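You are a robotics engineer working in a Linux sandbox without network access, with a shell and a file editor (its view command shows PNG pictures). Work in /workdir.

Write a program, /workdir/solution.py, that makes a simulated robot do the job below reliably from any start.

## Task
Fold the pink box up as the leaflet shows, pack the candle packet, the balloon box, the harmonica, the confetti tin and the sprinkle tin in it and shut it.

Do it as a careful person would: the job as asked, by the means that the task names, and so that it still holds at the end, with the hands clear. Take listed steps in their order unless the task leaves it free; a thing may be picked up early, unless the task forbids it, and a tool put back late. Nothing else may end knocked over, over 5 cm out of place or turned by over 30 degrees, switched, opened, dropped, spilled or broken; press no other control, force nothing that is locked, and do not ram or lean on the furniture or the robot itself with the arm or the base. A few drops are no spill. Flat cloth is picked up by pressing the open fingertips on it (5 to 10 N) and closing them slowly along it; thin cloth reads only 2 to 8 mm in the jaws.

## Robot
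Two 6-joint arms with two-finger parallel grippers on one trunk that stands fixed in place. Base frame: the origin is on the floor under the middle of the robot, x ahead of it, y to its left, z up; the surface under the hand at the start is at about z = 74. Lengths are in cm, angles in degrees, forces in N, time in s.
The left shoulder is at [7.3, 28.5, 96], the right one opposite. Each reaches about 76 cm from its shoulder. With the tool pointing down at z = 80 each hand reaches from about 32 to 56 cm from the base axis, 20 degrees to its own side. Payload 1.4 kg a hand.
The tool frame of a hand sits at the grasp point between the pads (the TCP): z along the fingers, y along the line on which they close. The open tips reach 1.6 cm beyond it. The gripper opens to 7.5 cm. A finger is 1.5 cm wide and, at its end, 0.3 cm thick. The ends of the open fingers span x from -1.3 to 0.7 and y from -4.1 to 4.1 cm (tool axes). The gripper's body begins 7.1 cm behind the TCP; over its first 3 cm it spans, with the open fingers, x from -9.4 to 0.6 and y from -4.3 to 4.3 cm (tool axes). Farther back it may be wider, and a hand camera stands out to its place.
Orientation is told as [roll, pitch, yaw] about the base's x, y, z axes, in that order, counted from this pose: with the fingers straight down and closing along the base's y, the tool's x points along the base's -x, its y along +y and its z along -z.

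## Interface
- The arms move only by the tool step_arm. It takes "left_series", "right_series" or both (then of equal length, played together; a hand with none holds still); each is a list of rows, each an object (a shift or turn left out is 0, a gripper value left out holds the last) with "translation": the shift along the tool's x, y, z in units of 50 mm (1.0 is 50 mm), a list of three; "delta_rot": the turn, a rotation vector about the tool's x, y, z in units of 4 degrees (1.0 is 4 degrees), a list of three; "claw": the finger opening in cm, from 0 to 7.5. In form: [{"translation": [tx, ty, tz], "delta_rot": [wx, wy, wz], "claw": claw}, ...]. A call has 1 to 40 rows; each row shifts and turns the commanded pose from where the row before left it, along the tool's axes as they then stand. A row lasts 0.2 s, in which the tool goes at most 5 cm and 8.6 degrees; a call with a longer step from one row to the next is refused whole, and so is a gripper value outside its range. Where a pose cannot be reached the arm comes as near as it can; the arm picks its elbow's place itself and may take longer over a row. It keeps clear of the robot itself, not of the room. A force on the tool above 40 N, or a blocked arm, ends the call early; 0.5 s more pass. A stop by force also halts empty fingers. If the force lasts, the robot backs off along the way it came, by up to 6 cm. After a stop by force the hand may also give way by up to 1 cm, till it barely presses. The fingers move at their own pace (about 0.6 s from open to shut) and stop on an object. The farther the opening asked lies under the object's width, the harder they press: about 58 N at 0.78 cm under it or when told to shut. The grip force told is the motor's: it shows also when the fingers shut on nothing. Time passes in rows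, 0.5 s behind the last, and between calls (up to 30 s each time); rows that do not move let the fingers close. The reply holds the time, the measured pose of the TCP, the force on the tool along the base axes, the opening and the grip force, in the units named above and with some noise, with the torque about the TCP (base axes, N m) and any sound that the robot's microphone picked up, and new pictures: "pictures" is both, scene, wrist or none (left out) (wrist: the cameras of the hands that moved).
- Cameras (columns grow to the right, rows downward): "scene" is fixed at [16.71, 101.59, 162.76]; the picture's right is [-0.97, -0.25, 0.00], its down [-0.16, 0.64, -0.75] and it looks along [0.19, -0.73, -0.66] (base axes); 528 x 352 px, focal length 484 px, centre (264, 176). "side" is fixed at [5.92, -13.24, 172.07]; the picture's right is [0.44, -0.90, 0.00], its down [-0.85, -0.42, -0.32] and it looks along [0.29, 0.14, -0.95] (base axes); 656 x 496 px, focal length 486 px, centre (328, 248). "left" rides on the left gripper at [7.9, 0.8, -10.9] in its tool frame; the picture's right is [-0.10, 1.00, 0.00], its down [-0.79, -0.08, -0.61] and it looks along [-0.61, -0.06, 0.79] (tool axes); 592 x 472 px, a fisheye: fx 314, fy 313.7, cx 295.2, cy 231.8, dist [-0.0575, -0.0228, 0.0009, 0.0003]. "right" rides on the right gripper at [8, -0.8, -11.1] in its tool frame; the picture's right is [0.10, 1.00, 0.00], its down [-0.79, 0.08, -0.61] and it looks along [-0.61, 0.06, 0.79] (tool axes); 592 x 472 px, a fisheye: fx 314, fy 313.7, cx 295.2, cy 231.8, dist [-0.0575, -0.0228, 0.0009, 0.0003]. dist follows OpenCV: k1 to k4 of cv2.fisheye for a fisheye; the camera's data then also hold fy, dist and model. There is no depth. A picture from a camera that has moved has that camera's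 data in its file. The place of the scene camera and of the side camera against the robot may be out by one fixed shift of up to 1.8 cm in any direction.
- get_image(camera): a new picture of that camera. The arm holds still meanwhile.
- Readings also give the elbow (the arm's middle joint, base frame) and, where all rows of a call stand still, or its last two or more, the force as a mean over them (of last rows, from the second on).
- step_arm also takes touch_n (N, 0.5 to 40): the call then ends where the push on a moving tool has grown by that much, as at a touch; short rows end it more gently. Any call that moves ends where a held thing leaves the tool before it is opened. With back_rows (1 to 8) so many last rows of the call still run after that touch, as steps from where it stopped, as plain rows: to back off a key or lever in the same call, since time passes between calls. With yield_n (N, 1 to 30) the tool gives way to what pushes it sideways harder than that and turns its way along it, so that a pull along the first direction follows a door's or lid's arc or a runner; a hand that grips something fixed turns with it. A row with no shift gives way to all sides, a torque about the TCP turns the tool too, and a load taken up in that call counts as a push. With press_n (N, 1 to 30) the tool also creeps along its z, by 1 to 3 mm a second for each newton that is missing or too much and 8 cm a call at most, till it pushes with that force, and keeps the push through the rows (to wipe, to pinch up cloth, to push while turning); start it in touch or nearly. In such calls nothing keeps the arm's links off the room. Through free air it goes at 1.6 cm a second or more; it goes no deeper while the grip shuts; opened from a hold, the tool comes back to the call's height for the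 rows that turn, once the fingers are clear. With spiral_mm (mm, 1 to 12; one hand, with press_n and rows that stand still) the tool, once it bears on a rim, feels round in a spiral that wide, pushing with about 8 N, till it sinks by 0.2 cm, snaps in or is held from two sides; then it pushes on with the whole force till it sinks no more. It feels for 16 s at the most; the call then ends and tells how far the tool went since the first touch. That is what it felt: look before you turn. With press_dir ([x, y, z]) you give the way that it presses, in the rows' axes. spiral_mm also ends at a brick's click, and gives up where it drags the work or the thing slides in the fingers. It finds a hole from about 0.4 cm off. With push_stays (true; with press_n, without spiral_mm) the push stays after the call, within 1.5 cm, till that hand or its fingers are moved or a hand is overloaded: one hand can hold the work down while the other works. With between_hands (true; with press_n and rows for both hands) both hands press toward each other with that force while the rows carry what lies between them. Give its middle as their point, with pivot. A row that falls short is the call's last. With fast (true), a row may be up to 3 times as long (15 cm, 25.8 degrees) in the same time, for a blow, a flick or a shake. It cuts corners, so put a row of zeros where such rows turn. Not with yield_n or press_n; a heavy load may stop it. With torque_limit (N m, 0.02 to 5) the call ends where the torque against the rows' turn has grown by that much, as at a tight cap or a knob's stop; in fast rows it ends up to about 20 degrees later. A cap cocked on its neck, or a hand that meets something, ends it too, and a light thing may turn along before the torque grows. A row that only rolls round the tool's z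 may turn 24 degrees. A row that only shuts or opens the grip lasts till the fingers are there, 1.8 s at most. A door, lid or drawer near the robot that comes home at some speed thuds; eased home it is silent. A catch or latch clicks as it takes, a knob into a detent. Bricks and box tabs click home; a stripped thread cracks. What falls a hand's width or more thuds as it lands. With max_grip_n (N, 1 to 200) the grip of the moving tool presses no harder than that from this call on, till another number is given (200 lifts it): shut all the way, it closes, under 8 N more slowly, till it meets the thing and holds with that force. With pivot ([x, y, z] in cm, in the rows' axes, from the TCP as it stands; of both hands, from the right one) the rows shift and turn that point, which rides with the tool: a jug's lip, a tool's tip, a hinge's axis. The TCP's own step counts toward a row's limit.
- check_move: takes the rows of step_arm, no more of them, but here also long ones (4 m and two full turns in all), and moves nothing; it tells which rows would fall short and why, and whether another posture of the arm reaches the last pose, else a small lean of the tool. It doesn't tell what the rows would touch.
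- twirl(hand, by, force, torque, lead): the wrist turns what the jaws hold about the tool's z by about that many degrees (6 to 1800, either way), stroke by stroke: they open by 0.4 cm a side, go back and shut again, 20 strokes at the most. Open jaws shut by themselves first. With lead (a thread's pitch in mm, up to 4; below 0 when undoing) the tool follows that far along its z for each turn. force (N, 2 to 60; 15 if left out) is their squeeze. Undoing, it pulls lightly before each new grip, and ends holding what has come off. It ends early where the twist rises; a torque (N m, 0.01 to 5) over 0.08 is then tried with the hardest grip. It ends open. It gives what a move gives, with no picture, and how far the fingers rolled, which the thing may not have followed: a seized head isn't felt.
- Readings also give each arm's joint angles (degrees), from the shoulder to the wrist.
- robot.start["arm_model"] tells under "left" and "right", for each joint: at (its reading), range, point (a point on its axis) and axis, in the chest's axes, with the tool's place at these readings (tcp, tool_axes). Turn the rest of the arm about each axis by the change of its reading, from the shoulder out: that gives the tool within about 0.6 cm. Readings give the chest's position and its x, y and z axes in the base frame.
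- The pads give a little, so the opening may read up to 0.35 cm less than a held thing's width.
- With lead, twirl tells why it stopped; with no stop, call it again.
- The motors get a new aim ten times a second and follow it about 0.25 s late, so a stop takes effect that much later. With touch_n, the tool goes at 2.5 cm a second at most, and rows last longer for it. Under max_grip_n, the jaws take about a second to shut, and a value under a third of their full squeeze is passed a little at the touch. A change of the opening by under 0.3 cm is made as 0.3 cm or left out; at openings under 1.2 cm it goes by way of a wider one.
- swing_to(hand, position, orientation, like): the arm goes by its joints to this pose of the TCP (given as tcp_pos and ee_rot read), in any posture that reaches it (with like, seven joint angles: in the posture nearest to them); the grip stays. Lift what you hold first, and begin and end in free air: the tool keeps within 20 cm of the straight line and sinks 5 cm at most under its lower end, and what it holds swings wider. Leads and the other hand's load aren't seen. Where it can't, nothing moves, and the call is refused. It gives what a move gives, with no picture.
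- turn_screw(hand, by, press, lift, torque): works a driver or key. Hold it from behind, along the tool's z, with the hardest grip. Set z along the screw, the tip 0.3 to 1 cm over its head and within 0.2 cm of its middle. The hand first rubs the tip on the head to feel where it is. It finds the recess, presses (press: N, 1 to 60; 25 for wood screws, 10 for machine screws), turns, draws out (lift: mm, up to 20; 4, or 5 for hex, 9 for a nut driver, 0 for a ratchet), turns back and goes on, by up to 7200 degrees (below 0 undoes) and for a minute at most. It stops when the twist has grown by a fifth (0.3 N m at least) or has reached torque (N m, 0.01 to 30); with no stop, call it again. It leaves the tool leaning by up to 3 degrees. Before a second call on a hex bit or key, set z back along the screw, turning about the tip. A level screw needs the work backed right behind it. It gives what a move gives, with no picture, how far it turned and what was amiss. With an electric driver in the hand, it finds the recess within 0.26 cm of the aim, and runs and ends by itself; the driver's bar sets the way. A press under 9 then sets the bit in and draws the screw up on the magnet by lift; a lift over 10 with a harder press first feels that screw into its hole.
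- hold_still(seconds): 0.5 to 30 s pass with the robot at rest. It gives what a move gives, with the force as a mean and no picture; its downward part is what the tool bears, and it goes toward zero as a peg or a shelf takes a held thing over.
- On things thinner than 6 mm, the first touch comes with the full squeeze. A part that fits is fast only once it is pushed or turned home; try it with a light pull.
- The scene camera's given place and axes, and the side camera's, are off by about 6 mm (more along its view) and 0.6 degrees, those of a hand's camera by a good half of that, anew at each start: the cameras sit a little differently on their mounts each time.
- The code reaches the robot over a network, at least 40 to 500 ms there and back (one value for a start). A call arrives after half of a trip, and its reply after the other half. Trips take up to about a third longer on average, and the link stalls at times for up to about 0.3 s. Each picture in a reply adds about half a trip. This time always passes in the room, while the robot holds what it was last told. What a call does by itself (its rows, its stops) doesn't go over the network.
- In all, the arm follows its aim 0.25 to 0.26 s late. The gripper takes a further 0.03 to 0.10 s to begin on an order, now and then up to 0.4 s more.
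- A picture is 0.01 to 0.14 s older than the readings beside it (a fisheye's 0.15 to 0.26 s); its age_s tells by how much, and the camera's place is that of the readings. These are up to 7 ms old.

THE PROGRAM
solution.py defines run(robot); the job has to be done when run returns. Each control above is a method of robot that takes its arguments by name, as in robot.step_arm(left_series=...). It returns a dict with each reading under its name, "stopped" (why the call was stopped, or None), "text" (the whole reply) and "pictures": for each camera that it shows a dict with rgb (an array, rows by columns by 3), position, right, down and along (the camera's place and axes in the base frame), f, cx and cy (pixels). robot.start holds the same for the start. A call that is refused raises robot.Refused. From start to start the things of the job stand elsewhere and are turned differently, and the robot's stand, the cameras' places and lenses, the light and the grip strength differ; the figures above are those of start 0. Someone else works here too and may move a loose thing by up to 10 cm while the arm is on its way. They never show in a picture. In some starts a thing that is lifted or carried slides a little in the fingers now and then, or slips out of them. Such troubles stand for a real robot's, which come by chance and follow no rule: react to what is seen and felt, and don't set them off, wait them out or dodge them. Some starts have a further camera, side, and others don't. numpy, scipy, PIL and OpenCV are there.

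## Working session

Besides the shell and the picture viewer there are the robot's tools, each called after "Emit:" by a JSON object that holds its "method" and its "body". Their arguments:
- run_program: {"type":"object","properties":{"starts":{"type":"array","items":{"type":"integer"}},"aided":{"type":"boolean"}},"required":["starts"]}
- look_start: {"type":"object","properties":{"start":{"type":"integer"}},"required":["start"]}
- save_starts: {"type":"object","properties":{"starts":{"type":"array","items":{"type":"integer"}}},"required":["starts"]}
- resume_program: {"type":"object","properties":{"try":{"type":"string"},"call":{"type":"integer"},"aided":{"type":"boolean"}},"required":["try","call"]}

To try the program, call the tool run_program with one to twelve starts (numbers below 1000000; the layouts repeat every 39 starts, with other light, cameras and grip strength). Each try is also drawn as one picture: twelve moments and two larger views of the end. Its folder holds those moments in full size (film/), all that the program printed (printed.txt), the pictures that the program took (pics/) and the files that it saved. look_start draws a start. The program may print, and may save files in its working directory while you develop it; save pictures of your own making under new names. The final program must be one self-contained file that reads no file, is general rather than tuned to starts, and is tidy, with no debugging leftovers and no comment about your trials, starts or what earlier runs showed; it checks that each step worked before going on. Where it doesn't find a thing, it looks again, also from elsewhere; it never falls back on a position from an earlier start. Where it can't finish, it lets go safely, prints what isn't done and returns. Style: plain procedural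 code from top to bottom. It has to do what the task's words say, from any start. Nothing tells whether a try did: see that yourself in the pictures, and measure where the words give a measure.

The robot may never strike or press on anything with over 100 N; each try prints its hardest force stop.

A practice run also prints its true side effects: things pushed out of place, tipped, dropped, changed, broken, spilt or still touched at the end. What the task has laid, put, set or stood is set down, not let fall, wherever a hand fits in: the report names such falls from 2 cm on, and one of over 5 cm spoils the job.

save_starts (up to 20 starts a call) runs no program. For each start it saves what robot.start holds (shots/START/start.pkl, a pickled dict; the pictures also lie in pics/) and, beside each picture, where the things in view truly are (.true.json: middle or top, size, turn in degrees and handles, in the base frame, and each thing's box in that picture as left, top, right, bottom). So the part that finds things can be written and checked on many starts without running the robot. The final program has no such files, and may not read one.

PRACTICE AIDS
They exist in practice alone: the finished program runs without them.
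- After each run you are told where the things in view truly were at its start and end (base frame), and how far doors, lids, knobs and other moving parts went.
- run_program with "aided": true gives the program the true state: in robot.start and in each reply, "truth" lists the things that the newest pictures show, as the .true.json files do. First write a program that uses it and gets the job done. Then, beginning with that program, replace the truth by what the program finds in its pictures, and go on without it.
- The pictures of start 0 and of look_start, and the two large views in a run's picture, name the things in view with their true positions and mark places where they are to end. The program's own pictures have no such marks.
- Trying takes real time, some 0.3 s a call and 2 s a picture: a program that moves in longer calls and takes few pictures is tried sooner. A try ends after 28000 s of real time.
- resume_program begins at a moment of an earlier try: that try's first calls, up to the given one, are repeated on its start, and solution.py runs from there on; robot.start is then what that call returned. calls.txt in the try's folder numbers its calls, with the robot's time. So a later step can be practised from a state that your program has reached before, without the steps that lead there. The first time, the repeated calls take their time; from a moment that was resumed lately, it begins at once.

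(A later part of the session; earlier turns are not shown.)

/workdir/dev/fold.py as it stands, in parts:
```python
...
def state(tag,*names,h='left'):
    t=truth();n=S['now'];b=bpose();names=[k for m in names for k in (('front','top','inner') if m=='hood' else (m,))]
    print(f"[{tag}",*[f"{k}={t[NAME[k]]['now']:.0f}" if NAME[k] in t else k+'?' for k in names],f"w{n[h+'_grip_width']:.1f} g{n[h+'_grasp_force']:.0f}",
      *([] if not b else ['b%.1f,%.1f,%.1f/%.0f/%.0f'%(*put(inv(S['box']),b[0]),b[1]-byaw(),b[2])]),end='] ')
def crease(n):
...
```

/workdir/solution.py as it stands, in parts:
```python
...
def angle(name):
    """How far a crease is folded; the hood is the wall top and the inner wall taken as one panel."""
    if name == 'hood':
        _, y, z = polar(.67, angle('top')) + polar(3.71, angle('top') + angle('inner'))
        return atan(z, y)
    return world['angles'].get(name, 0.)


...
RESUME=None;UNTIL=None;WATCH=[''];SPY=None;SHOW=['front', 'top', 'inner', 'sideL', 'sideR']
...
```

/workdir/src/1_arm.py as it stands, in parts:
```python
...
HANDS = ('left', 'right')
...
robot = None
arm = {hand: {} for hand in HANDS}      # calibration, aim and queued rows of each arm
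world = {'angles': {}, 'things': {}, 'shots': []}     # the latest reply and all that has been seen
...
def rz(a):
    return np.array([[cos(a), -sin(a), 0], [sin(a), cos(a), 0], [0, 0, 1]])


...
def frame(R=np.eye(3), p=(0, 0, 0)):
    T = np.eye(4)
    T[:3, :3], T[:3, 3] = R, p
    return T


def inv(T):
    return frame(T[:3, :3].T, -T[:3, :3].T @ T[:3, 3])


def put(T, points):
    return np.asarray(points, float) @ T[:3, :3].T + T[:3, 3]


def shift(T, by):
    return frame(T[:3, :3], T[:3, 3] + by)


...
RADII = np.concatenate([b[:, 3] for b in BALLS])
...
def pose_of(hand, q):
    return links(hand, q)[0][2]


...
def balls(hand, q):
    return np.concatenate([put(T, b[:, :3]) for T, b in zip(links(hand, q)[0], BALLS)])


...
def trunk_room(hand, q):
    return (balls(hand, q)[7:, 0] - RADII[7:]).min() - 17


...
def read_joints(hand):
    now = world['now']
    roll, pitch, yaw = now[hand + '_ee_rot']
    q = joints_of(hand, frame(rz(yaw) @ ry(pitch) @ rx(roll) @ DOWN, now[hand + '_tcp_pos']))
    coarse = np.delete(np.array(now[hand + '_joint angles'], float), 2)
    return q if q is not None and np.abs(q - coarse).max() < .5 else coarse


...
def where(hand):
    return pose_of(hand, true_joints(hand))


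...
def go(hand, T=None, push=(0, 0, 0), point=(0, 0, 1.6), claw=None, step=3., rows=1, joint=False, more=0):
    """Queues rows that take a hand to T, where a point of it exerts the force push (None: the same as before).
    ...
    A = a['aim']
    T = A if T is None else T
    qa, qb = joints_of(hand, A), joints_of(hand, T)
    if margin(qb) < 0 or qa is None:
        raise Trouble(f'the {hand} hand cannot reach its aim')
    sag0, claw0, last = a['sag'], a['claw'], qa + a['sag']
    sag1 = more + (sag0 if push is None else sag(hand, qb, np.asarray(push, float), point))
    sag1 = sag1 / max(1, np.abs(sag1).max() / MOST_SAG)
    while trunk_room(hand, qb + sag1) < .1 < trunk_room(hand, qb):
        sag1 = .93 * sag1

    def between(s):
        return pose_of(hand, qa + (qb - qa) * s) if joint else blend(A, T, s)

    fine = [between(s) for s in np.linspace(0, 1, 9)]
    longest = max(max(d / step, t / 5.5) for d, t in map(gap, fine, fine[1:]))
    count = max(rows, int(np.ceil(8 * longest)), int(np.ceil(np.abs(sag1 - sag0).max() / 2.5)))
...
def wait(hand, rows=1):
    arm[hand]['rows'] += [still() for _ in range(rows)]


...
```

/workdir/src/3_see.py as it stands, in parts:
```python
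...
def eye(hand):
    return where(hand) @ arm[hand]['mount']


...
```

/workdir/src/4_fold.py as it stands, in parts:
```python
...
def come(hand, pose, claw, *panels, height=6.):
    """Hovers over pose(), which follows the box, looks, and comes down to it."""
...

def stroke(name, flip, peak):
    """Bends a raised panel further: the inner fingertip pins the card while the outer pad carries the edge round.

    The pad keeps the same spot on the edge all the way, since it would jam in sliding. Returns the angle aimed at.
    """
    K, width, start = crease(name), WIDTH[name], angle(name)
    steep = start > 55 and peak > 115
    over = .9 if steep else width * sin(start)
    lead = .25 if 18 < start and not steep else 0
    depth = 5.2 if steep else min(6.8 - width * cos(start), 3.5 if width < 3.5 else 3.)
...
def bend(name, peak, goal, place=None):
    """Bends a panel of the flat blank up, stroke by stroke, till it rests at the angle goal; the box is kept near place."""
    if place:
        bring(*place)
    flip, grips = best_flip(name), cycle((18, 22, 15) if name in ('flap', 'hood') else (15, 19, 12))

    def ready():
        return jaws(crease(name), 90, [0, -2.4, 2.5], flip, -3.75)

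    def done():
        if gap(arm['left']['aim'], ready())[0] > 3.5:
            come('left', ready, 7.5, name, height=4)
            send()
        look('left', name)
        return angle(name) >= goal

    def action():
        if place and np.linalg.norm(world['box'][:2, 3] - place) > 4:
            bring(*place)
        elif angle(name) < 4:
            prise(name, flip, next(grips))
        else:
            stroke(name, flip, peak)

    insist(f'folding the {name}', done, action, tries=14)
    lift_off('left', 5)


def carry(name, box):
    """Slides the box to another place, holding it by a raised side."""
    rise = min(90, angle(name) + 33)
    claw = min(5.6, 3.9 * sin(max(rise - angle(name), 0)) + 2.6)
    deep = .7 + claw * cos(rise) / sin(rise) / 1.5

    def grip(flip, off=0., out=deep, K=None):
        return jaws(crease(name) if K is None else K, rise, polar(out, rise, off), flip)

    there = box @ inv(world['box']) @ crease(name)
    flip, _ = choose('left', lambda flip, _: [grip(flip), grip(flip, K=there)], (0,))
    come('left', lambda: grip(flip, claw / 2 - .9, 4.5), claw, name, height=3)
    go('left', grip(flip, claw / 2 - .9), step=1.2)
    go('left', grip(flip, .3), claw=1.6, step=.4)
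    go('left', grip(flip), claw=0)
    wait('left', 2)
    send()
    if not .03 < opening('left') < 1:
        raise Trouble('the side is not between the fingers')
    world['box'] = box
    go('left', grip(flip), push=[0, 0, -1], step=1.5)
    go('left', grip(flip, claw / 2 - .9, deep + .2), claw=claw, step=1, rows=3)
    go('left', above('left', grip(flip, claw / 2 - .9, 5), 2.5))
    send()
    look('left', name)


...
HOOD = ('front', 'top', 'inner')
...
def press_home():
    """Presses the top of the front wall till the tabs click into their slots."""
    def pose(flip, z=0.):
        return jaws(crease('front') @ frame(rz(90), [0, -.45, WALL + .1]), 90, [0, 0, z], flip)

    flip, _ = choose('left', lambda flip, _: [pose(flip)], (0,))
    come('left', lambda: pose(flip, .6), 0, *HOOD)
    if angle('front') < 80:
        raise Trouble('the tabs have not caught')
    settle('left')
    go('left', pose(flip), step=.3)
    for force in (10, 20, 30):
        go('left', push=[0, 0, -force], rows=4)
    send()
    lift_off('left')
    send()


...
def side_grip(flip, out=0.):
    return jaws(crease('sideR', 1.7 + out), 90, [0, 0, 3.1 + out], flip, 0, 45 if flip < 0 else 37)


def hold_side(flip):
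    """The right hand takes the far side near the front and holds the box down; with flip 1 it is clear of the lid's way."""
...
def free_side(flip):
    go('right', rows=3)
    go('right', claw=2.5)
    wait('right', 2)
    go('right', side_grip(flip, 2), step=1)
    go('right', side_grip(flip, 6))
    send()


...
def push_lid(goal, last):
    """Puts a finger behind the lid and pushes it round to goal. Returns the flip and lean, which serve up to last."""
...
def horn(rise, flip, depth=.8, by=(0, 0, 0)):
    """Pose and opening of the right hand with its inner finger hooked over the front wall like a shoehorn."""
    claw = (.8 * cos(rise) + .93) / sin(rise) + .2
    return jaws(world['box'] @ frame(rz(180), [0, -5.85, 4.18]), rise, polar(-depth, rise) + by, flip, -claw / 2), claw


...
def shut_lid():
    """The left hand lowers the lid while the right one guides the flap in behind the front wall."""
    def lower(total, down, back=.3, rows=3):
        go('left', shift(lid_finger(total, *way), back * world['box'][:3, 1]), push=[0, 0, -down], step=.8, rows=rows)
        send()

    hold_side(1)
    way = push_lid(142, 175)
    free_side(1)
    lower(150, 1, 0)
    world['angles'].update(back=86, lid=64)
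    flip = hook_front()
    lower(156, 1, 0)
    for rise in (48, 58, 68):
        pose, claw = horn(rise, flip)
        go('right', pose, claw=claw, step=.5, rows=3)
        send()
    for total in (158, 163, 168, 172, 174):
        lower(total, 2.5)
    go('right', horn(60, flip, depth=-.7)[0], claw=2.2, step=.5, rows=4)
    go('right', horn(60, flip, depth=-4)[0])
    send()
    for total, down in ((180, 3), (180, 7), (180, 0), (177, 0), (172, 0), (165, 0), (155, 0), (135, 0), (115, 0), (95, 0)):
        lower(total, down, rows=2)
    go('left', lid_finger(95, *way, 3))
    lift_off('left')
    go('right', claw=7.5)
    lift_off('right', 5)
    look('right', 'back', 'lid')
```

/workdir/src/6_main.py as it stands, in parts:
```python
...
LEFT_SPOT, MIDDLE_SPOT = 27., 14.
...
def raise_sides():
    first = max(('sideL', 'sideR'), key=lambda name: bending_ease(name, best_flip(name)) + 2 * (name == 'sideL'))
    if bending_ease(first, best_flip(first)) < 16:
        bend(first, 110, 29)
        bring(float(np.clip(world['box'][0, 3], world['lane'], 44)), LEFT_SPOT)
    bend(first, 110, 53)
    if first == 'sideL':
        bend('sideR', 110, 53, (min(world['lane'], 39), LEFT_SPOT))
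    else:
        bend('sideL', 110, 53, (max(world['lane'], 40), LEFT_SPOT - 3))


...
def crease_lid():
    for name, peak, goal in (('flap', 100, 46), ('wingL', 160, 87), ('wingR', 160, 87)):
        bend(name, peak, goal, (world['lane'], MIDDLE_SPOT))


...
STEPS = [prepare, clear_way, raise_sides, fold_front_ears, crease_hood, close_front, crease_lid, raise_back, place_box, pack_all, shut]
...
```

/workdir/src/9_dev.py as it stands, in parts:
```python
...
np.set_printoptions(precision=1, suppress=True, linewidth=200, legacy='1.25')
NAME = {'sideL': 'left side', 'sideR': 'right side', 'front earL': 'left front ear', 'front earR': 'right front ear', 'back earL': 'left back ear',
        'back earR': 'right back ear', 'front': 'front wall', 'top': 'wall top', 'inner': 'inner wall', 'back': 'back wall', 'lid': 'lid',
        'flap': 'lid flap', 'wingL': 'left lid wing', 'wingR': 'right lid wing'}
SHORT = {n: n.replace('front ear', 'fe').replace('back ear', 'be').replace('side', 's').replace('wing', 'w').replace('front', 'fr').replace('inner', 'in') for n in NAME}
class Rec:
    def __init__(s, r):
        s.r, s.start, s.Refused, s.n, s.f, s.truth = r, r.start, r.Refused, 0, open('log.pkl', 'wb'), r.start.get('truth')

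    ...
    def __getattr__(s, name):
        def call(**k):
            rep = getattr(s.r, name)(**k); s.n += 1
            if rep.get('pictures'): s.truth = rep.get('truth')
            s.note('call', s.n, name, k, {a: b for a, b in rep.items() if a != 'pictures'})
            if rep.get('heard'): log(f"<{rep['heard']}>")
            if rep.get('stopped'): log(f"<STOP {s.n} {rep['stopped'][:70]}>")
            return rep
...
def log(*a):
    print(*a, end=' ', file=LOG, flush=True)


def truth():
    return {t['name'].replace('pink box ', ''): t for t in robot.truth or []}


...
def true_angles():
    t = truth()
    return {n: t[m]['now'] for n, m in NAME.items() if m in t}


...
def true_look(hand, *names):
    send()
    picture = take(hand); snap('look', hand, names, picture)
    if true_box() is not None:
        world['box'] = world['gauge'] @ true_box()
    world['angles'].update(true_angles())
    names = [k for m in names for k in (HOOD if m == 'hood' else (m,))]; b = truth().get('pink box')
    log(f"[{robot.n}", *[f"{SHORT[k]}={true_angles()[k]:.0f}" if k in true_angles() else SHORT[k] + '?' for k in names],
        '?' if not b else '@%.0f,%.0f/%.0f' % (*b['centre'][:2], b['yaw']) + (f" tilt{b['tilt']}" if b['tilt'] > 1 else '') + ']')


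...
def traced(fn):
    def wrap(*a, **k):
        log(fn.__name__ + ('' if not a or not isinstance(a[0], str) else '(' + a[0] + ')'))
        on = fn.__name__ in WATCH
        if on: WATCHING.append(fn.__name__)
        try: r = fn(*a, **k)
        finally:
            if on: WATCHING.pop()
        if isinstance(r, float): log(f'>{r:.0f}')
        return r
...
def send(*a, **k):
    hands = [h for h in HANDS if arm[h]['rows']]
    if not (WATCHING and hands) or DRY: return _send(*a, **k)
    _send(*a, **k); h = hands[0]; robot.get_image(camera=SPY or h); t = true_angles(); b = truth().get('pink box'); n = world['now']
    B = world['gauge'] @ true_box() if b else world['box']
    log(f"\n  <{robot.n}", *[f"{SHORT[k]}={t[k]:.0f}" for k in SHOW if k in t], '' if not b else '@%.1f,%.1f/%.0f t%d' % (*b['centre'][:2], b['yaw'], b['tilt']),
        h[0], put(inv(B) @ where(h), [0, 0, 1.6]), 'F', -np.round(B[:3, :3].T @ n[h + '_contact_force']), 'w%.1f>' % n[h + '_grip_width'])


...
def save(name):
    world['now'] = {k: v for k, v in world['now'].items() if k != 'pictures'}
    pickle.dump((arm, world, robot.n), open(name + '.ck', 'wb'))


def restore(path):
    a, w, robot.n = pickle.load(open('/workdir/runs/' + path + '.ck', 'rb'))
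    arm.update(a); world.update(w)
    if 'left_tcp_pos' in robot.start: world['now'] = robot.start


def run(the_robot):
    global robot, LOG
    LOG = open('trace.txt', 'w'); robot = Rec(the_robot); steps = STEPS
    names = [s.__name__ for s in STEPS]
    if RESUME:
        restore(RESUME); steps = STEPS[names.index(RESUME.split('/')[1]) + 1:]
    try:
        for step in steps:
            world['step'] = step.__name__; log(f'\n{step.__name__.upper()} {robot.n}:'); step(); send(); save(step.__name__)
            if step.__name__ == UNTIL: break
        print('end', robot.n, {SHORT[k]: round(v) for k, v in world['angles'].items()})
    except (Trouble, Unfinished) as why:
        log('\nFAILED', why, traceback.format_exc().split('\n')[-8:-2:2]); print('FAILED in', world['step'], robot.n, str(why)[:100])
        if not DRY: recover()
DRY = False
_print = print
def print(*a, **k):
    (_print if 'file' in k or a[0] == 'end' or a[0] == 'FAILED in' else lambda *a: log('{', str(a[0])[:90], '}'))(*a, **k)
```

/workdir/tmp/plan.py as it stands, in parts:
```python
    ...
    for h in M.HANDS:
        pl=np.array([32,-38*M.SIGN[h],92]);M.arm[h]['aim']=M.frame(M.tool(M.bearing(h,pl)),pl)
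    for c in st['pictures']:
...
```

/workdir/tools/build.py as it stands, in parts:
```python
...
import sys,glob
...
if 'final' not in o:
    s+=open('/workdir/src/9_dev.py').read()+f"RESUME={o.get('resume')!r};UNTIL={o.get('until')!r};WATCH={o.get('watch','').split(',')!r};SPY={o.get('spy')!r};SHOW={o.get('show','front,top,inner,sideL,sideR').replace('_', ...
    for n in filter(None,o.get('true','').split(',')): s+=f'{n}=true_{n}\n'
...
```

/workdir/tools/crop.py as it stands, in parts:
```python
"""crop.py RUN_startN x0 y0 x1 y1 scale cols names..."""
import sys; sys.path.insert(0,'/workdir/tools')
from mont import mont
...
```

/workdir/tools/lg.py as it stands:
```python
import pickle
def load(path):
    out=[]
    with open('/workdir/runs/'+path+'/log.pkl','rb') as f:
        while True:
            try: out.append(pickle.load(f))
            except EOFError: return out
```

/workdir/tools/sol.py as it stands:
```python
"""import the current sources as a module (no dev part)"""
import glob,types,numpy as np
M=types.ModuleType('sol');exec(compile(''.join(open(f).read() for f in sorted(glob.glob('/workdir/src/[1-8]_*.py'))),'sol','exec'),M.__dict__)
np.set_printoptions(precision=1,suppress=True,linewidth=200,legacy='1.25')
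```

```bash
cd /workdir; cat > tools/w.py <<'E'
"""w.py RUN FROM TO names [hand]: true angles per call, box pose, fingertip in the box frame"""
import sys,glob,pickle;sys.path.insert(0,'/workdir/tools')
from lg import load
from sol import *
N={'sL':'left side','sR':'right side','feL':'left front ear','feR':'right front ear','beL':'left back ear','beR':'right back ear','fr':'front wall','top':'wall top','in':'inner wall','back':'back wall','lid':'lid','flap':'lid flap','wL':'left lid wing','wR':'right lid wing'}
run,a,b,names=sys.argv[1],int(sys.argv[2]),int(sys.argv[3]),sys.argv[4].split(',');hands=sys.argv[5].split(',') if sys.argv[5:] else []
L=load(run);g=np.eye(4);off={h:np.zeros(6) for h in M.HANDS};B=None
cks=[pickle.load(open(f,'rb')) for f in glob.glob(f'/workdir/runs/{run}/*.ck')]
if cks:
    ck=min(cks,key=lambda c:abs(c[2]-a));g=ck[1].get('gauge',g);off={h:ck[0][h]['offset'] for h in M.HANDS}
for e in L:
    if e[0]!='call' or not a<=e[1]<=b or e[2]=='get_image':continue
    r=e[4];t={x['name'].replace('pink box ',''):x for x in r.get('truth') or []};p=t.get('pink box')
    if p:B=g@M.frame(M.rz(p['yaw']),[*p['centre'][:2],74])
    o=[str(e[1])]+[f"{n}={t[N[n]]['now']:.0f}" for n in names if N[n] in t]+(['@%.1f,%.1f/%.0f'%(*p['centre'][:2],p['yaw'])+(' t%d'%p['tilt'] if p['tilt']>1 else '')] if p else [])
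    for h in hands:
        if h+'_series' in e[3] and B is not None:
            T=M.inv(B)@M.pose_of(h,np.delete(np.array(r[h+'_joint angles']),2)+off[h])
            o.append(h[0]+'%.1f,%.1f,%.1f'%tuple(M.put(T,[0,0,1.6]))+' F%d,%d,%d'%tuple(-np.round(B[:3,:3].T@r[h+'_contact_force']))+' w%.1f'%r[h+'_grip_width'])
    print(*o,(r['stopped'] or '')[22:60],r.get('heard') or '')
E
python tools/w.py 116_start32 494 527 back,lid,flap,wL,wR left,right; echo;  python tools/w.py 116_start32 628 651 back,lid,flap,wL,wR left,right
```

```text
495 lid=52 flap=47 wL=89 wR=92 @39.8,2.0/8 l-0.4,-0.7,10.0 F1,-3,-3 w0.0  
496 back=91 lid=51 flap=37 wL=89 wR=92 @39.8,1.8/7 r9.6,-7.3,9.4 F1,-1,1 w2.5  
497 back=91 lid=60 flap=37 wL=89 wR=92 @39.8,1.8/7 l-0.2,-1.2,8.9 F1,-2,-2 w0.0  
498 back=91 lid=60 flap=42 wL=89 @39.8,1.8/7 r-0.1,-9.0,8.1 F-1,1,0 w2.8  
500 back=91 lid=60 flap=42 wL=89 @39.8,1.8/7 r-0.5,-6.5,3.2 F0,1,0 w2.8  
501 back=91 lid=60 flap=42 wL=89 @39.8,1.8/7 r-0.7,-6.7,2.7 F1,-1,-1 w2.8  
502 back=91 lid=60 flap=42 wL=89 @39.8,1.8/7 r0.1,-6.8,3.0 F-2,-1,0 w2.8  
503 back=91 lid=60 flap=42 wL=89 @39.8,1.8/7 r0.1,-6.9,3.3 F-1,0,1 w2.8  
504 back=91 lid=60 flap=42 wL=89 @39.8,1.9/7 r-0.5,-6.0,2.9 F-1,3,-1 w2.8  
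505 back=91 lid=60 flap=42 wL=89 @39.8,1.9/7 r-0.3,-6.3,2.6 F1,0,0 w2.8  
506 back=91 lid=66 flap=42 wL=89 @39.8,1.9/7 l-0.2,-1.7,8.0 F1,-3,-2 w0.0  
507 back=85 lid=72 flap=38 wL=89 @39.9,1.7/7 r-0.5,-6.3,2.7 F-1,3,2 w2.2  
508 back=83 lid=71 flap=47 wL=89 @40.1,1.4/7 r-0.6,-6.4,2.9 F0,5,0 w1.8  
509 back=81 lid=69 flap=63 wL=89 @40.4,1.1/7 r-0.6,-6.5,3.2 F2,6,-3 w1.5  
510 back=81 lid=69 flap=63 wL=89 @40.4,1.1/7 l-0.2,-0.5,8.8 F5,-7,-16 w0.0  
511 back=81 lid=69 flap=63 wL=89 @40.4,1.1/7 l-0.2,-0.6,8.7 F8,-13,-18 w0.0  
512 back=81 lid=69 flap=63 wL=89 @40.5,1.0/7 l-0.3,-0.6,8.6 F9,-15,-23 w0.0  
513 back=81 lid=69 flap=63 wL=89 @40.6,0.9/6 l-0.3,-0.5,8.2 F11,-17,-26 w0.0  
514 back=81 lid=69 flap=63 wL=89 @40.7,0.8/6 l-0.3,-0.5,8.2 F12,-18,-27 w0.0  
515 back=85 lid=78 flap=-19 wL=90 @41.7,0.2/4 r-1.2,-8.1,6.4 F0,2,2 w2.2  
516 back=86 lid=84 flap=-45 wL=90 @41.7,0.2/4 l-0.4,-1.5,5.8 F-1,-1,-7 w0.0  
517 back=87 lid=93 flap=-26 wL=90 @41.1,0.9/4 l-0.8,-1.3,4.3 F0,-1,-9 w0.0  
518 back=88 lid=91 flap=-8 wL=90 @41.1,0.9/4 l-0.7,-1.5,4.7 F0,-1,-1 w0.0  
519 back=88 lid=89 flap=-6 wL=90 @41.1,0.9/4 l-0.7,-1.5,5.0 F-1,-1,0 w0.0  
520 back=87 lid=85 flap=-6 wL=90 @41.1,0.9/4 l-0.7,-1.3,5.8 F0,0,0 w0.0  
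521 back=85 lid=81 flap=-2 wL=90 @41.1,0.9/4 l-1.1,-0.8,6.5 F0,2,0 w0.0  
522 back=85 lid=81 flap=-2 wL=90 @41.1,0.9/4 l-1.3,-0.1,7.8 F0,0,0 w0.0  
523 back=85 lid=81 flap=-2 wL=90 @41.1,0.9/4 l-1.4,1.8,10.6 F0,1,1 w0.0  
524 back=85 lid=81 flap=-2 wL=90 @41.1,0.9/4 l-1.5,4.4,12.7 F-1,0,1 w0.0  
525 back=85 lid=81 flap=-2 wL=90 @41.1,0.9/4 l-1.7,7.8,13.7 F-2,0,0 w0.0  
526 lid=51 flap=-2 wL=90 @41.1,0.9/4 l-2.0,10.6,21.9 F0,0,2 w0.0 r-1.0,-7.8,12.3 F0,0,0 w7.5  

628 lid=68 flap=59 wL=91 wR=88 @41.0,1.0/7 r-0.4,-6.0,2.8 F0,2,0 w2.8  
629 lid=68 flap=59 wL=91 wR=88 @41.0,1.0/7 r-0.1,-6.2,2.6 F0,0,0 w2.8  
630 back=84 lid=75 flap=58 wL=93 @41.0,1.0/7 l-0.2,-1.9,7.9 F2,0,-1 w0.0  
631 back=84 lid=75 flap=61 wL=92 @41.0,1.0/7 r-0.4,-6.3,2.4 F1,2,0 w2.3  
632 back=83 lid=73 flap=70 wL=92 @41.2,0.8/7 r-0.4,-6.3,2.8 F-1,2,1 w1.7  
633 back=83 lid=73 flap=83 wL=92 @41.3,0.8/7 r-0.5,-6.5,2.9 F1,2,0 w1.7  
634 back=83 lid=73 flap=83 wL=92 @41.3,0.8/7 l-0.0,-1.6,8.2 F0,1,-4 w0.0  
635 back=84 lid=74 flap=84 wL=91 @41.3,0.8/7 l-0.2,-1.9,7.9 F3,-6,-10 w0.0  
636 back=84 lid=75 flap=88 wL=91 @41.6,0.4/7 l-0.2,-1.9,7.8 F4,-5,-10 w0.0  
637 back=85 lid=82 flap=99 wL=90 @41.7,0.4/7 l-0.2,-2.2,6.5 F1,-3,-5 w0.0  
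638 back=86 lid=87 flap=100 wL=90 @41.6,0.5/7 l-0.3,-2.2,5.6 F0,0,-2 w0.0  
639 back=86 lid=87 flap=89 wL=90 @41.6,0.6/7 r-0.9,-8.1,7.1 F0,0,1 w2.3  
640 back=87 lid=96 flap=83 wL=90 @41.5,0.7/7 l-0.7,-1.9,4.0 F0,0,-4 w0.0  
641 back=87 lid=96 flap=83 wL=90 @41.5,0.7/7 l-0.7,-1.9,3.9 F-1,0,-7 w0.0  
642 back=87 lid=96 flap=83 wL=90 @41.5,0.7/7 l-0.7,-2.5,4.4 F-1,0,0 w0.0  
643 back=87 lid=96 flap=83 wL=90 @41.5,0.7/7 l-0.8,-2.2,4.3 F0,1,2 w0.0  
644 back=87 lid=96 flap=83 wL=90 @41.5,0.7/7 l-0.6,-1.7,5.2 F0,1,1 w0.0  
645 back=87 lid=96 flap=83 wL=90 @41.5,0.7/7 l-0.5,-1.5,6.2 F-1,1,1 w0.0  
646 back=87 lid=96 flap=83 wL=90 @41.5,0.7/7 l-0.5,-0.7,7.6 F-1,1,0 w0.0  
647 back=87 lid=96 flap=83 @41.5,0.7/7 l-0.4,1.2,10.4 F0,1,1 w0.0  
648 back=87 lid=96 flap=83 @41.5,0.7/7 l-0.5,3.8,12.5 F0,0,1 w0.0  
649 back=87 lid=96 flap=83 @41.5,0.7/7 l-0.6,7.1,13.5 F-2,0,0 w0.0  
650 lid=96 flap=83 wL=90 @41.5,0.7/7 l-0.6,9.9,21.7 F0,0,1 w0.0 r-0.7,-8.2,12.1 F0,0,0 w7.5  
```

```bash
cd /workdir; python tools/w.py 115_start32 425 480 back,lid,flap left,right | cut -c1-100 | awk 'NR%1==0' | grep -v "^4[23]" | head -36; echo; python tools/w.py 116_start32 536 625 back,lid,flap  | awk '{k=$0; sub(/^[0-9]+ /,"",k); sub(/@.*/,"",k); if(k!=p)printf "%s %s| ", $1,k; p=k}'
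```

```text
441 lid=52 flap=48 @39.8,2.1/6 l-0.5,-0.9,10.0 F1,-3,-2 w0.0  
443 back=91 lid=51 flap=50 @39.9,1.7/5 r9.7,-7.3,9.1 F2,0,0 w2.5  
445 back=91 lid=59 flap=50 @39.9,1.7/5 l-0.5,-1.0,8.9 F1,-1,-2 w0.0  
447 back=91 lid=59 flap=52 @39.9,1.7/5 r0.1,-8.8,7.8 F0,-1,0 w2.8  
450 back=91 lid=59 flap=52 @39.9,1.6/5 r-0.4,-6.4,2.9 F0,1,-1 w2.8  
452 back=91 lid=59 flap=52 @40.0,1.8/4 r-0.3,-6.1,2.6 F-1,2,-2 w2.8  
454 back=91 lid=59 flap=52 @40.0,1.8/4 r-0.3,-6.3,2.3 F0,0,0 w2.8  
456 back=91 lid=67 flap=52 @40.0,1.9/4 l-0.4,-1.7,7.8 F1,-2,-1 w0.0  
458 back=86 lid=71 flap=50 @40.2,1.7/4 r-0.4,-6.4,2.6 F-1,3,1 w2.2  
460 back=83 lid=72 flap=58 @40.5,1.4/4 r-0.5,-6.5,2.8 F-2,4,0 w1.9  
462 back=83 lid=70 flap=78 @40.6,1.2/4 r-0.4,-6.5,2.9 F1,3,0 w1.6  
464 back=83 lid=71 flap=80 @40.6,1.2/4 l-0.3,-0.6,8.1 F0,-1,-5 w0.0  
466 back=84 lid=74 flap=85 @40.6,1.2/4 l-0.4,-1.0,7.6 F3,-5,-8 w0.0  
468 back=85 lid=76 flap=93 @40.9,0.9/3 l-0.4,-1.3,7.1 F3,-4,-8 w0.0  
470 back=86 lid=82 flap=100 @40.9,0.9/3 l-0.5,-1.5,6.1 F0,-1,-5 w0.0  
472 back=86 lid=88 flap=100 @40.8,1.1/4 l-0.5,-1.7,5.4 F0,-1,-2 w0.0  
474 back=86 lid=88 flap=89 @40.8,1.1/4 r-0.9,-7.0,3.6 F-1,1,2 w2.2  
476 back=86 lid=88 flap=89 @40.8,1.1/4 r-0.9,-8.0,6.9 F0,0,1 w2.2  
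478 back=88 lid=94 flap=85 @40.3,1.4/4 l-0.5,-1.8,4.0 F0,1,-3 w0.0  
480 back=88 lid=95 flap=85 @40.3,1.4/4 l-0.5,-1.7,3.9 F-1,0,-9 w0.0  

536 lid=85 flap=10 | 538 lid=88 flap=32 | 546 lid=88 flap=38 | 550 lid=88 flap=39 | 551 lid=89 flap=78 | 552 lid=88 flap=109 | 553 lid=90 flap=119 | 554 back=33 | 556 back=34 | 562 back=34 lid=50 | 563 lid=50 flap=62 | 564 lid=46 flap=62 | 565 lid=45 flap=62 | 566 lid=40 flap=61 | 572 back=33 flap=61 | 574 lid=40 flap=61 | 576 | 577 lid=40 | 578 back=33 lid=40 | 585 back=33 | 591 back=33 lid=40 | 592 back=33 | 603 back=33 lid=40 | 604 back=33 lid=40 flap=61 | 605 lid=40 flap=61 | 607 lid=39 flap=61 | 615 back=32 flap=61 | 617 lid=39 flap=61 | 619 lid=66 flap=61 | 620 lid=66 flap=59 | 622 lid=67 flap=59 | 
```

```bash
cd /workdir; python - <<'E'
def sub(f,*pairs):
    s=open(f).read()
    for a,b in zip(pairs[::2],pairs[1::2]):
        assert s.count(a)==1,(f,a,s.count(a)); s=s.replace(a,b)
    open(f,'w').write(s)
open('tools/ed.py','w').write('''def sub(f,*pairs):
    f='/workdir/src/'+f if '/' not in f else f
    s=open(f).read()
    for a,b in zip(pairs[::2],pairs[1::2]):
        assert s.count(a)==1,(f,a,s.count(a)); s=s.replace(a,b)
    open(f,'w').write(s)
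def cut(f,a,b,new):
    """replace from marker a up to marker b"""
    f='/workdir/src/'+f if '/' not in f else f
    s=open(f).read();i=s.index(a);j=s.index(b,i+1) if b else len(s)
    open(f,'w').write(s[:i]+new+s[j:])
''')
sub('src/1_arm.py',"return (balls(hand, q)[7:, 0] - RADII[7:]).min() - 17","return (balls(hand, q - arm[hand]['offset'])[7:, 0] - RADII[7:]).min() - 17",
 "while trunk_room(hand, qb + sag1) < .1 < trunk_room(hand, qb):","while trunk_room(hand, qb + sag1) < .5 < trunk_room(hand, qb):")
sub('src/4_fold.py',"""    go('left', grip(flip), push=[0, 0, -1], step=1.5)
""","""    go('left', grip(flip), push=[0, 0, -1], step=2, rows=3)
    wait('left', 2)
""",
"come('left', lambda: pose(flip, .6), 0, *HOOD)","come('left', lambda: pose(flip, 1.4), 0, *HOOD)",
"""    go('right', side_grip(flip, 2), step=1)
    go('right', side_grip(flip, 6))
""","""    go('right', side_grip(flip, 1.8), step=1)
    go('right', shift(side_grip(flip, 3), -5 * world['box'][:3, 1]))
""",
"""    for rise in (48, 58, 68):
        pose, claw = horn(rise, flip)
        go('right', pose, claw=claw, step=.5, rows=3)
        send()
    for total in (158, 163, 168, 172, 174):
        lower(total, 2.5)
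""","""    for rise in (48, 58, 68):
        guide(rise)
    for total in (158, 163, 168, 172, 174):
        lower(total, 2.5)
        if stuck() > .7 and total < 165:
            guide(77)
            lower(total + 2, 2.5)
        elif stuck() > 2:
            break
        elif total == 168:
            guide(68)
    last = total if stuck() > 2 else 180
    lower(last - 6, 2)
""",
"""    for total, down in ((180, 3), (180, 7), (180, 0), (177, 0), (172, 0), (165, 0), (155, 0), (135, 0), (115, 0), (95, 0)):
        lower(total, down, rows=2)
""","""    if last == 180:
        lower(180, 3)
        lower(180, 7)
    for total in (180, 177, 172, 165, 155, 135, 115, 95):
        if total <= last:
            lower(total, 0, rows=2)
""",
"""    hold_side(1)
    way = push_lid(142, 175)""","""    def guide(rise):
        pose, claw = horn(rise, flip)
        go('right', pose, push=2 * world['box'][:3, 1], point=(0, 0, -2), claw=claw, step=.5, rows=3)
        send()

    def stuck():
        return (where('left') - arm['left']['aim'])[2, 3]

    hold_side(1)
    way = push_lid(142, 175)""",
"""            stroke(name, flip, peak)
""","""            stroke(name, flip, next(peaks) if angle(name) > 35 else peak)
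""",
"""if name in ('flap', 'hood') else (15, 19, 12))
""","""if name in ('flap', 'hood') else (15, 19, 12))
    peaks = cycle(peak + np.array([2, 5, 8, 11]) if name == 'flap' else [peak])
""")
sub('src/6_main.py',"('flap', 100, 46)","('flap', 104, 53)","(max(world['lane'], 40), LEFT_SPOT - 3)","(max(world['lane'], 42), LEFT_SPOT - 3)")
sub('src/9_dev.py',"            if rep.get('pictures'): s.truth = rep.get('truth')\n","""            s.truth = rep.get('truth') or s.truth
            s.angles.update(true_angles())
""","s.r, s.start,","s.angles = {}; s.r, s.start,","world['angles'].update(true_angles())","world['angles'].update(robot.angles)",
"        on = fn.__name__ in WATCH\n","""        on = fn.__name__ in WATCH
        if not DRY and not any(arm[h]['rows'] for h in HANDS) and fn.__name__ not in ('swing', 'recover'): save(f'{robot.n}_{fn.__name__}')
""",
"""    world['now'] = {k: v for k, v in world['now'].items() if k != 'pictures'}
    pickle.dump((arm, world, robot.n), open(name + '.ck', 'wb'))""","""    pickle.dump((arm, {**world, 'now': {k: v for k, v in world['now'].items() if k != 'pictures'}}, robot.n), open(name + '.ck', 'wb'))""",
"restore(RESUME); steps = STEPS[names.index(RESUME.split('/')[1]) + 1:]","""restore(RESUME); tag = RESUME.split('/')[1]
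        steps = STEPS[names.index(tag) + 1:] if tag in names else ([first] if 'first' in globals() else []) + STEPS[names.index(world['step']) + ('first' in globals()):]""",
"""        log('\\nFAILED', why, traceback.format_exc().split('\\n')[-8:-2:2]);""","""        log('\\nFAILED', why, [f.name for f in traceback.extract_tb(why.__traceback__)][1:]);""")
E
sed -i "s/M.arm\[h\]\['aim'\]=/M.arm[h]['offset']=np.zeros(6);M.arm[h]['aim']=/" tmp/plan.py; python tmp/plan.py 23; python tools/build.py true=look; python -c "
import ast;ast.parse(open('solution.py').read())"
```

```text
23 lane 40(37) r13 || canL47>30,-26 can bal har con spr 0s
```

Emit:
{"method": "run_program", "body": {"starts": [0,1,2,8,10,13,15,23,27,30,31,33], "aided": true}}

```text
start 0: the program crashed; ended at 151 s after 57 calls; force stops 0; side effects: none; picture: runs/117_start0/film.png
truly, at the start (base frame, cm): pink box middle [39.1, 12.3, 74.1], turned -16.0 degrees; candle packet middle [27.5, -11.7, 74.8], turned 117.0 degrees; pink box inside top [39.1, 12.4, 74.3], turned -16.0 degrees; balloon box middle [37.3, -28.3, 74.9], turned -47.0 degrees; harmonica middle [35.4, -16.1, 74.8], turned -105.0 degrees; confetti tin middle [50.6, -19.9, 74.8], turned 65.0 degrees; sprinkle tin middle [29.3, -25.9, 74.9], turned -146.0 degrees; pink box left front ear middle [25.5, 7.0, 74.1], turned to 0.0 degrees (shut 90.0, open 0.0); pink box inner wall middle [35.5, -0.4, 74.1], turned to 0.0 degrees (shut 90.0, open 0.0); pink box wall top middle [36.1, 1.8, 74.1], turned to -0.0 degrees (shut 90.0, open 0.0); pink box front wall middle [36.7, 4.0, 74.1], turned to -0.0 degrees (shut 90.0, open 0.0); pink box left side middle [27.9, 15.4, 74.1], turned to 0.0 degrees (shut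 90.0, open 0.0); pink box right front ear middle [47.9, 0.7, 74.1], turned to 0.0 degrees (shut 90.0, open 0.0); pink box left back ear middle [30.2, 23.6, 74.1], turned to 0.0 degrees (shut 90.0, open 0.0); pink box back wall middle [41.4, 20.6, 74.1], turned to -0.0 degrees (shut 90.0, open 0.0); pink box right side middle [50.2, 9.2, 74.1], turned to 0.0 degrees (shut 90.0, open 0.0)
truly, at the end (base frame, cm): pink box middle [39.1, 12.3, 74.1], turned -16.0 degrees; candle packet middle [44.2, -35.8, 74.8], turned 78.0 degrees; pink box inside top [39.1, 12.4, 74.3], turned -16.0 degrees; balloon box middle [37.3, -28.3, 74.9], turned -47.0 degrees; harmonica middle [35.4, -16.1, 74.8], turned -105.0 degrees; confetti tin middle [50.6, -19.9, 74.8], turned 65.0 degrees; sprinkle tin middle [29.3, -25.9, 74.9], turned -146.0 degrees; pink box right lid wing middle [53.9, 25.8, 74.1], turned to 0.0 degrees (shut 90.0, open 0.0); pink box lid middle [43.6, 28.4, 74.1], turned to -0.0 degrees (shut 90.0, open 0.0); pink box right back ear middle [52.5, 17.4, 74.1], turned to 0.0 degrees (shut 90.0, open 0.0); pink box back wall middle [41.4, 20.6, 74.1], turned to -0.0 degrees (shut 90.0, open 0.0); pink box lid flap middle [45.6, 35.8, 74.1], turned to 0.0 degrees (shut 90.0, open 0.0); pink box right side middle [50.2, 9.2, 74.1], turned to 0.0 degrees (shut 90.0, open 0.0); pink box left lid wing middle [33.4, 31.5, 74.1], turned to 0.0 degrees (shut 90.0, open 0.0); pink box left back ear middle [30.2, 23.6, 74.1], turned to 0.0 degrees (shut 90.0, open 0.0); pink box left side middle [27.9, 15.4, 74.1], turned to 0.0 degrees (shut 90.0, open 0.0)
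truly, parts that move: pink box left front ear turns from 90 (shut) to 0 (open) degrees: 0 at the start, 0 to 0 on the way, 0 at the end; pink box inner wall turns from 90 (shut) to 0 (open) degrees: 0 at the start, 0 to 0 on the way, 0 at the end; pink box wall top turns from 90 (shut) to 0 (open) degrees: -0 at the start, -0 to -0 on the way, -0 at the end; pink box front wall turns from 90 (shut) to 0 (open) degrees: -0 at the start, -0 to -0 on the way, -0 at the end; pink box left side turns from 90 (shut) to 0 (open) degrees: 0 at the start, 0 to 0 on the way, 0 at the end; pink box right front ear turns from 90 (shut) to 0 (open) degrees: 0 at the start, 0 to 0 on the way, 0 at the end; pink box left back ear turns from 90 (shut) to 0 (open) degrees: 0 at the start, 0 to 0 on the way, 0 at the end; pink box back wall turns from 90 (shut) to 0 (open) degrees: -0 at the start, -0 to -0 on the way, -0 at the end
Traceback (most recent call last):
  File "solution.py", line 1856, in run
    world['step'] = step.__name__; log(f'\n{step.__name__.upper()} {robot.n}:'); step(); send(); save(step.__name__)
                                                                                 ~~~~^^
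  File "solution.py", line 1652, in raise_sides
    bend(first, 110, 53)
    ~~~~^^^^^^^^^^^^^^^^
  File "solution.py", line 958, in bend
    insist(f'folding the {name}', done, action, tries=14)
    ~~~~~~^^^^^^^^^^^^^^^^^^^^^^^^^^^^^^^^^^^^^^^^^^^^^^^
  File "solution.py", line 475, in insist
    if done():
       ~~~~^^
  File "solution.py", line 945, in done
    come('left', ready, 7.5, name, height=4)
    ~~~~^^^^^^^^^^^^^^^^^^^^^^^^^^^^^^^^^^^^
  File "solution.py", line 831, in come
    look(hand, *panels)
    ~~~~^^^^^^^^^^^^^^^
  File "solution.py", line 1779, in true_look
    world['box'] = world['gauge'] @ true_box()
                   ~~~~~^^^^^^^^^
KeyError: 'gauge'

start 1: the program ran to its end; ended at 261 s after 116 calls; force stops 0; side effects: none; picture: runs/117_start1/film.png
truly, at the start (base frame, cm): pink box middle [54.2, 20.1, 74.1], turned 21.0 degrees; candle packet middle [36.5, 9.7, 74.8], turned 161.0 degrees; pink box inside top [54.2, 20.3, 74.3], turned 21.0 degrees; balloon box middle [47.4, -10.9, 74.9], turned 4.0 degrees; harmonica middle [48.6, -23.4, 74.8], turned 78.0 degrees; confetti tin middle [34.4, -20.0, 74.8], turned -144.0 degrees; sprinkle tin middle [44.6, -0.2, 74.9], turned 165.0 degrees; pink box left side middle [43.4, 16.0, 74.1], turned to 0.0 degrees (shut 90.0, open 0.0); pink box left back ear middle [40.4, 24.0, 74.1], turned to 0.0 degrees (shut 90.0, open 0.0); pink box left front ear middle [46.5, 7.8, 74.1], turned to 0.0 degrees (shut 90.0, open 0.0); pink box left lid wing middle [38.3, 32.2, 74.1], turned to 0.0 degrees (shut 90.0, open 0.0); pink box back wall middle [51.2, 28.2, 74.1], turned to -0.0 degrees (shut 90.0, open 0.0); pink box front wall middle [57.3, 12.0, 74.1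], turned to -0.0 degrees (shut 90.0, open 0.0); pink box lid middle [48.3, 35.7, 74.1], turned to -0.0 degrees (shut 90.0, open 0.0); pink box wall top middle [58.1, 9.9, 74.1], turned to -0.0 degrees (shut 90.0, open 0.0); pink box inner wall middle [58.9, 7.8, 74.1], turned to 0.0 degrees (shut 90.0, open 0.0)
truly, at the end (base frame, cm): pink box middle [46.8, 26.4, 74.2], turned 0.0 degrees; candle packet middle [44.4, -32.2, 74.8], turned 86.0 degrees; pink box inside top [46.8, 26.6, 74.3], turned 0.0 degrees; balloon box middle [47.4, -10.9, 74.9], turned 4.0 degrees; harmonica middle [48.6, -23.4, 74.8], turned 78.0 degrees; confetti tin middle [34.4, -20.0, 74.8], turned -144.0 degrees; sprinkle tin middle [34.3, -30.3, 74.9], turned 168.0 degrees; pink box left side middle [35.4, 26.5, 75.1], turned to 30.4 degrees (shut 90.0, open 0.0); pink box left back ear middle [35.5, 35.0, 75.1], turned to 0.0 degrees (shut 90.0, open 0.0); pink box left front ear middle [35.4, 17.7, 75.1], turned to 0.1 degrees (shut 90.0, open 0.0); pink box left lid wing middle [36.2, 43.4, 74.2], turned to 0.1 degrees (shut 90.0, open 0.0); pink box back wall middle [46.8, 35.1, 74.2], turned to -0.0 degrees (shut 90.0, open 0.0); pink box front wall middle [46.8, 17.8, 74.2], turned to 0.2 degrees (shut 90.0, open 0.0); pink box wall top middle [46.8, 15.5, 74.2], turned to 0.0 degrees (shut 90.0, open 0.0); pink box inner wall middle [46.8, 13.3, 74.2], turned to 0.0 degrees (shut 90.0, open 0.0); pink box lid middle [46.8, 43.2, 74.2], turned to -0.0 degrees (shut 90.0, open 0.0)
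truly, parts that move: pink box left side turns from 90 (shut) to 0 (open) degrees: 0 at the start, 0 to 55.8 on the way, 30.4 at the end; pink box left back ear turns from 90 (shut) to 0 (open) degrees: 0 at the start, 0 to 0.1 on the way, 0 at the end; pink box left front ear turns from 90 (shut) to 0 (open) degrees: 0 at the start, 0 to 0.1 on the way, 0.1 at the end; pink box left lid wing turns from 90 (shut) to 0 (open) degrees: 0 at the start, 0 to 0.1 on the way, 0.1 at the end; pink box back wall turns from 90 (shut) to 0 (open) degrees: -0 at the start, -0 to -0 on the way, -0 at the end; pink box front wall turns from 90 (shut) to 0 (open) degrees: -0 at the start, -0 to 0.2 on the way, 0.2 at the end; pink box lid turns from 90 (shut) to 0 (open) degrees: -0 at the start, -0 to -0 on the way, -0 at the end; pink box wall top turns from 90 (shut) to 0 (open) degrees: -0 at the start, -0 to -0 on the way, 0 at the end
FAILED in raise_sides 113 moving the box

start 2: the program ran to its end; ended at 262 s after 125 calls; force stops 1, the hardest at 40 N; side effects: none; picture: runs/117_start2/film.png
truly, at the start (base frame, cm): pink box middle [53.9, 19.8, 74.1], turned 22.0 degrees; candle packet middle [61.6, -1.3, 74.8], turned -105.0 degrees; pink box inside top [53.9, 20.0, 74.3], turned 22.0 degrees; balloon box middle [71.4, -15.9, 74.9], turned 56.0 degrees; harmonica middle [52.9, -17.8, 74.8], turned -174.0 degrees; confetti tin middle [42.0, -14.9, 74.8], turned 93.0 degrees; sprinkle tin middle [49.6, -7.0, 74.9], turned -89.0 degrees; pink box left back ear middle [40.0, 23.3, 74.1], turned to 0.0 degrees (shut 90.0, open 0.0); pink box left side middle [43.2, 15.4, 74.1], turned to 0.0 degrees (shut 90.0, open 0.0); pink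 box left lid wing middle [37.6, 31.5, 74.1], turned to 0.0 degrees (shut 90.0, open 0.0); pink box left front ear middle [46.6, 7.3, 74.1], turned to 0.0 degrees (shut 90.0, open 0.0); pink box back wall middle [50.7, 27.8, 74.1], turned to -0.0 degrees (shut 90.0, open 0.0); pink box lid middle [47.6, 35.3, 74.1], turned to -0.0 degrees (shut 90.0, open 0.0); pink box front wall middle [57.2, 11.9, 74.1], turned to -0.0 degrees (shut 90.0, open 0.0); pink box wall top middle [58.1, 9.7, 74.1], turned to -0.0 degrees (shut 90.0, open 0.0); pink box lid flap middle [44.7, 42.4, 74.1], turned to 0.0 degrees (shut 90.0, open 0.0)
truly, at the end (base frame, cm): pink box middle [47.6, 27.3, 74.2], turned 0.0 degrees; candle packet middle [45.9, -23.7, 74.8], turned -80.0 degrees; pink box inside top [47.6, 27.5, 74.3], turned 0.0 degrees; balloon box middle [71.4, -15.9, 74.9], turned 56.0 degrees; harmonica middle [52.9, -17.8, 74.8], turned -174.0 degrees; confetti tin middle [42.0, -14.9, 74.8], turned 93.0 degrees; sprinkle tin middle [45.8, -33.5, 74.9], turned -95.0 degrees; pink box left side middle [36.2, 27.3, 75.2], turned to 32.2 degrees (shut 90.0, open 0.0); pink box left front ear middle [36.3, 18.5, 75.2], turned to 0.0 degrees (shut 90.0, open 0.0); pink box left back ear middle [36.2, 35.8, 75.2], turned to 0.0 degrees (shut 90.0, open 0.0); pink box left lid wing middle [36.8, 44.3, 74.2], turned to 0.1 degrees (shut 90.0, open 0.0); pink box front wall middle [47.6, 18.7, 74.2], turned to 0.0 degrees (shut 90.0, open 0.0); pink box back wall middle [47.5, 36.0, 74.2], turned to -0.0 degrees (shut 90.0, open 0.0); pink box wall top middle [47.6, 16.4, 74.2], turned to -0.0 degrees (shut 90.0, open 0.0); pink box inner wall middle [47.6, 14.2, 74.2], turned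 to 0.0 degrees (shut 90.0, open 0.0); pink box lid middle [47.5, 44.1, 74.1], turned to 0.0 degrees (shut 90.0, open 0.0)
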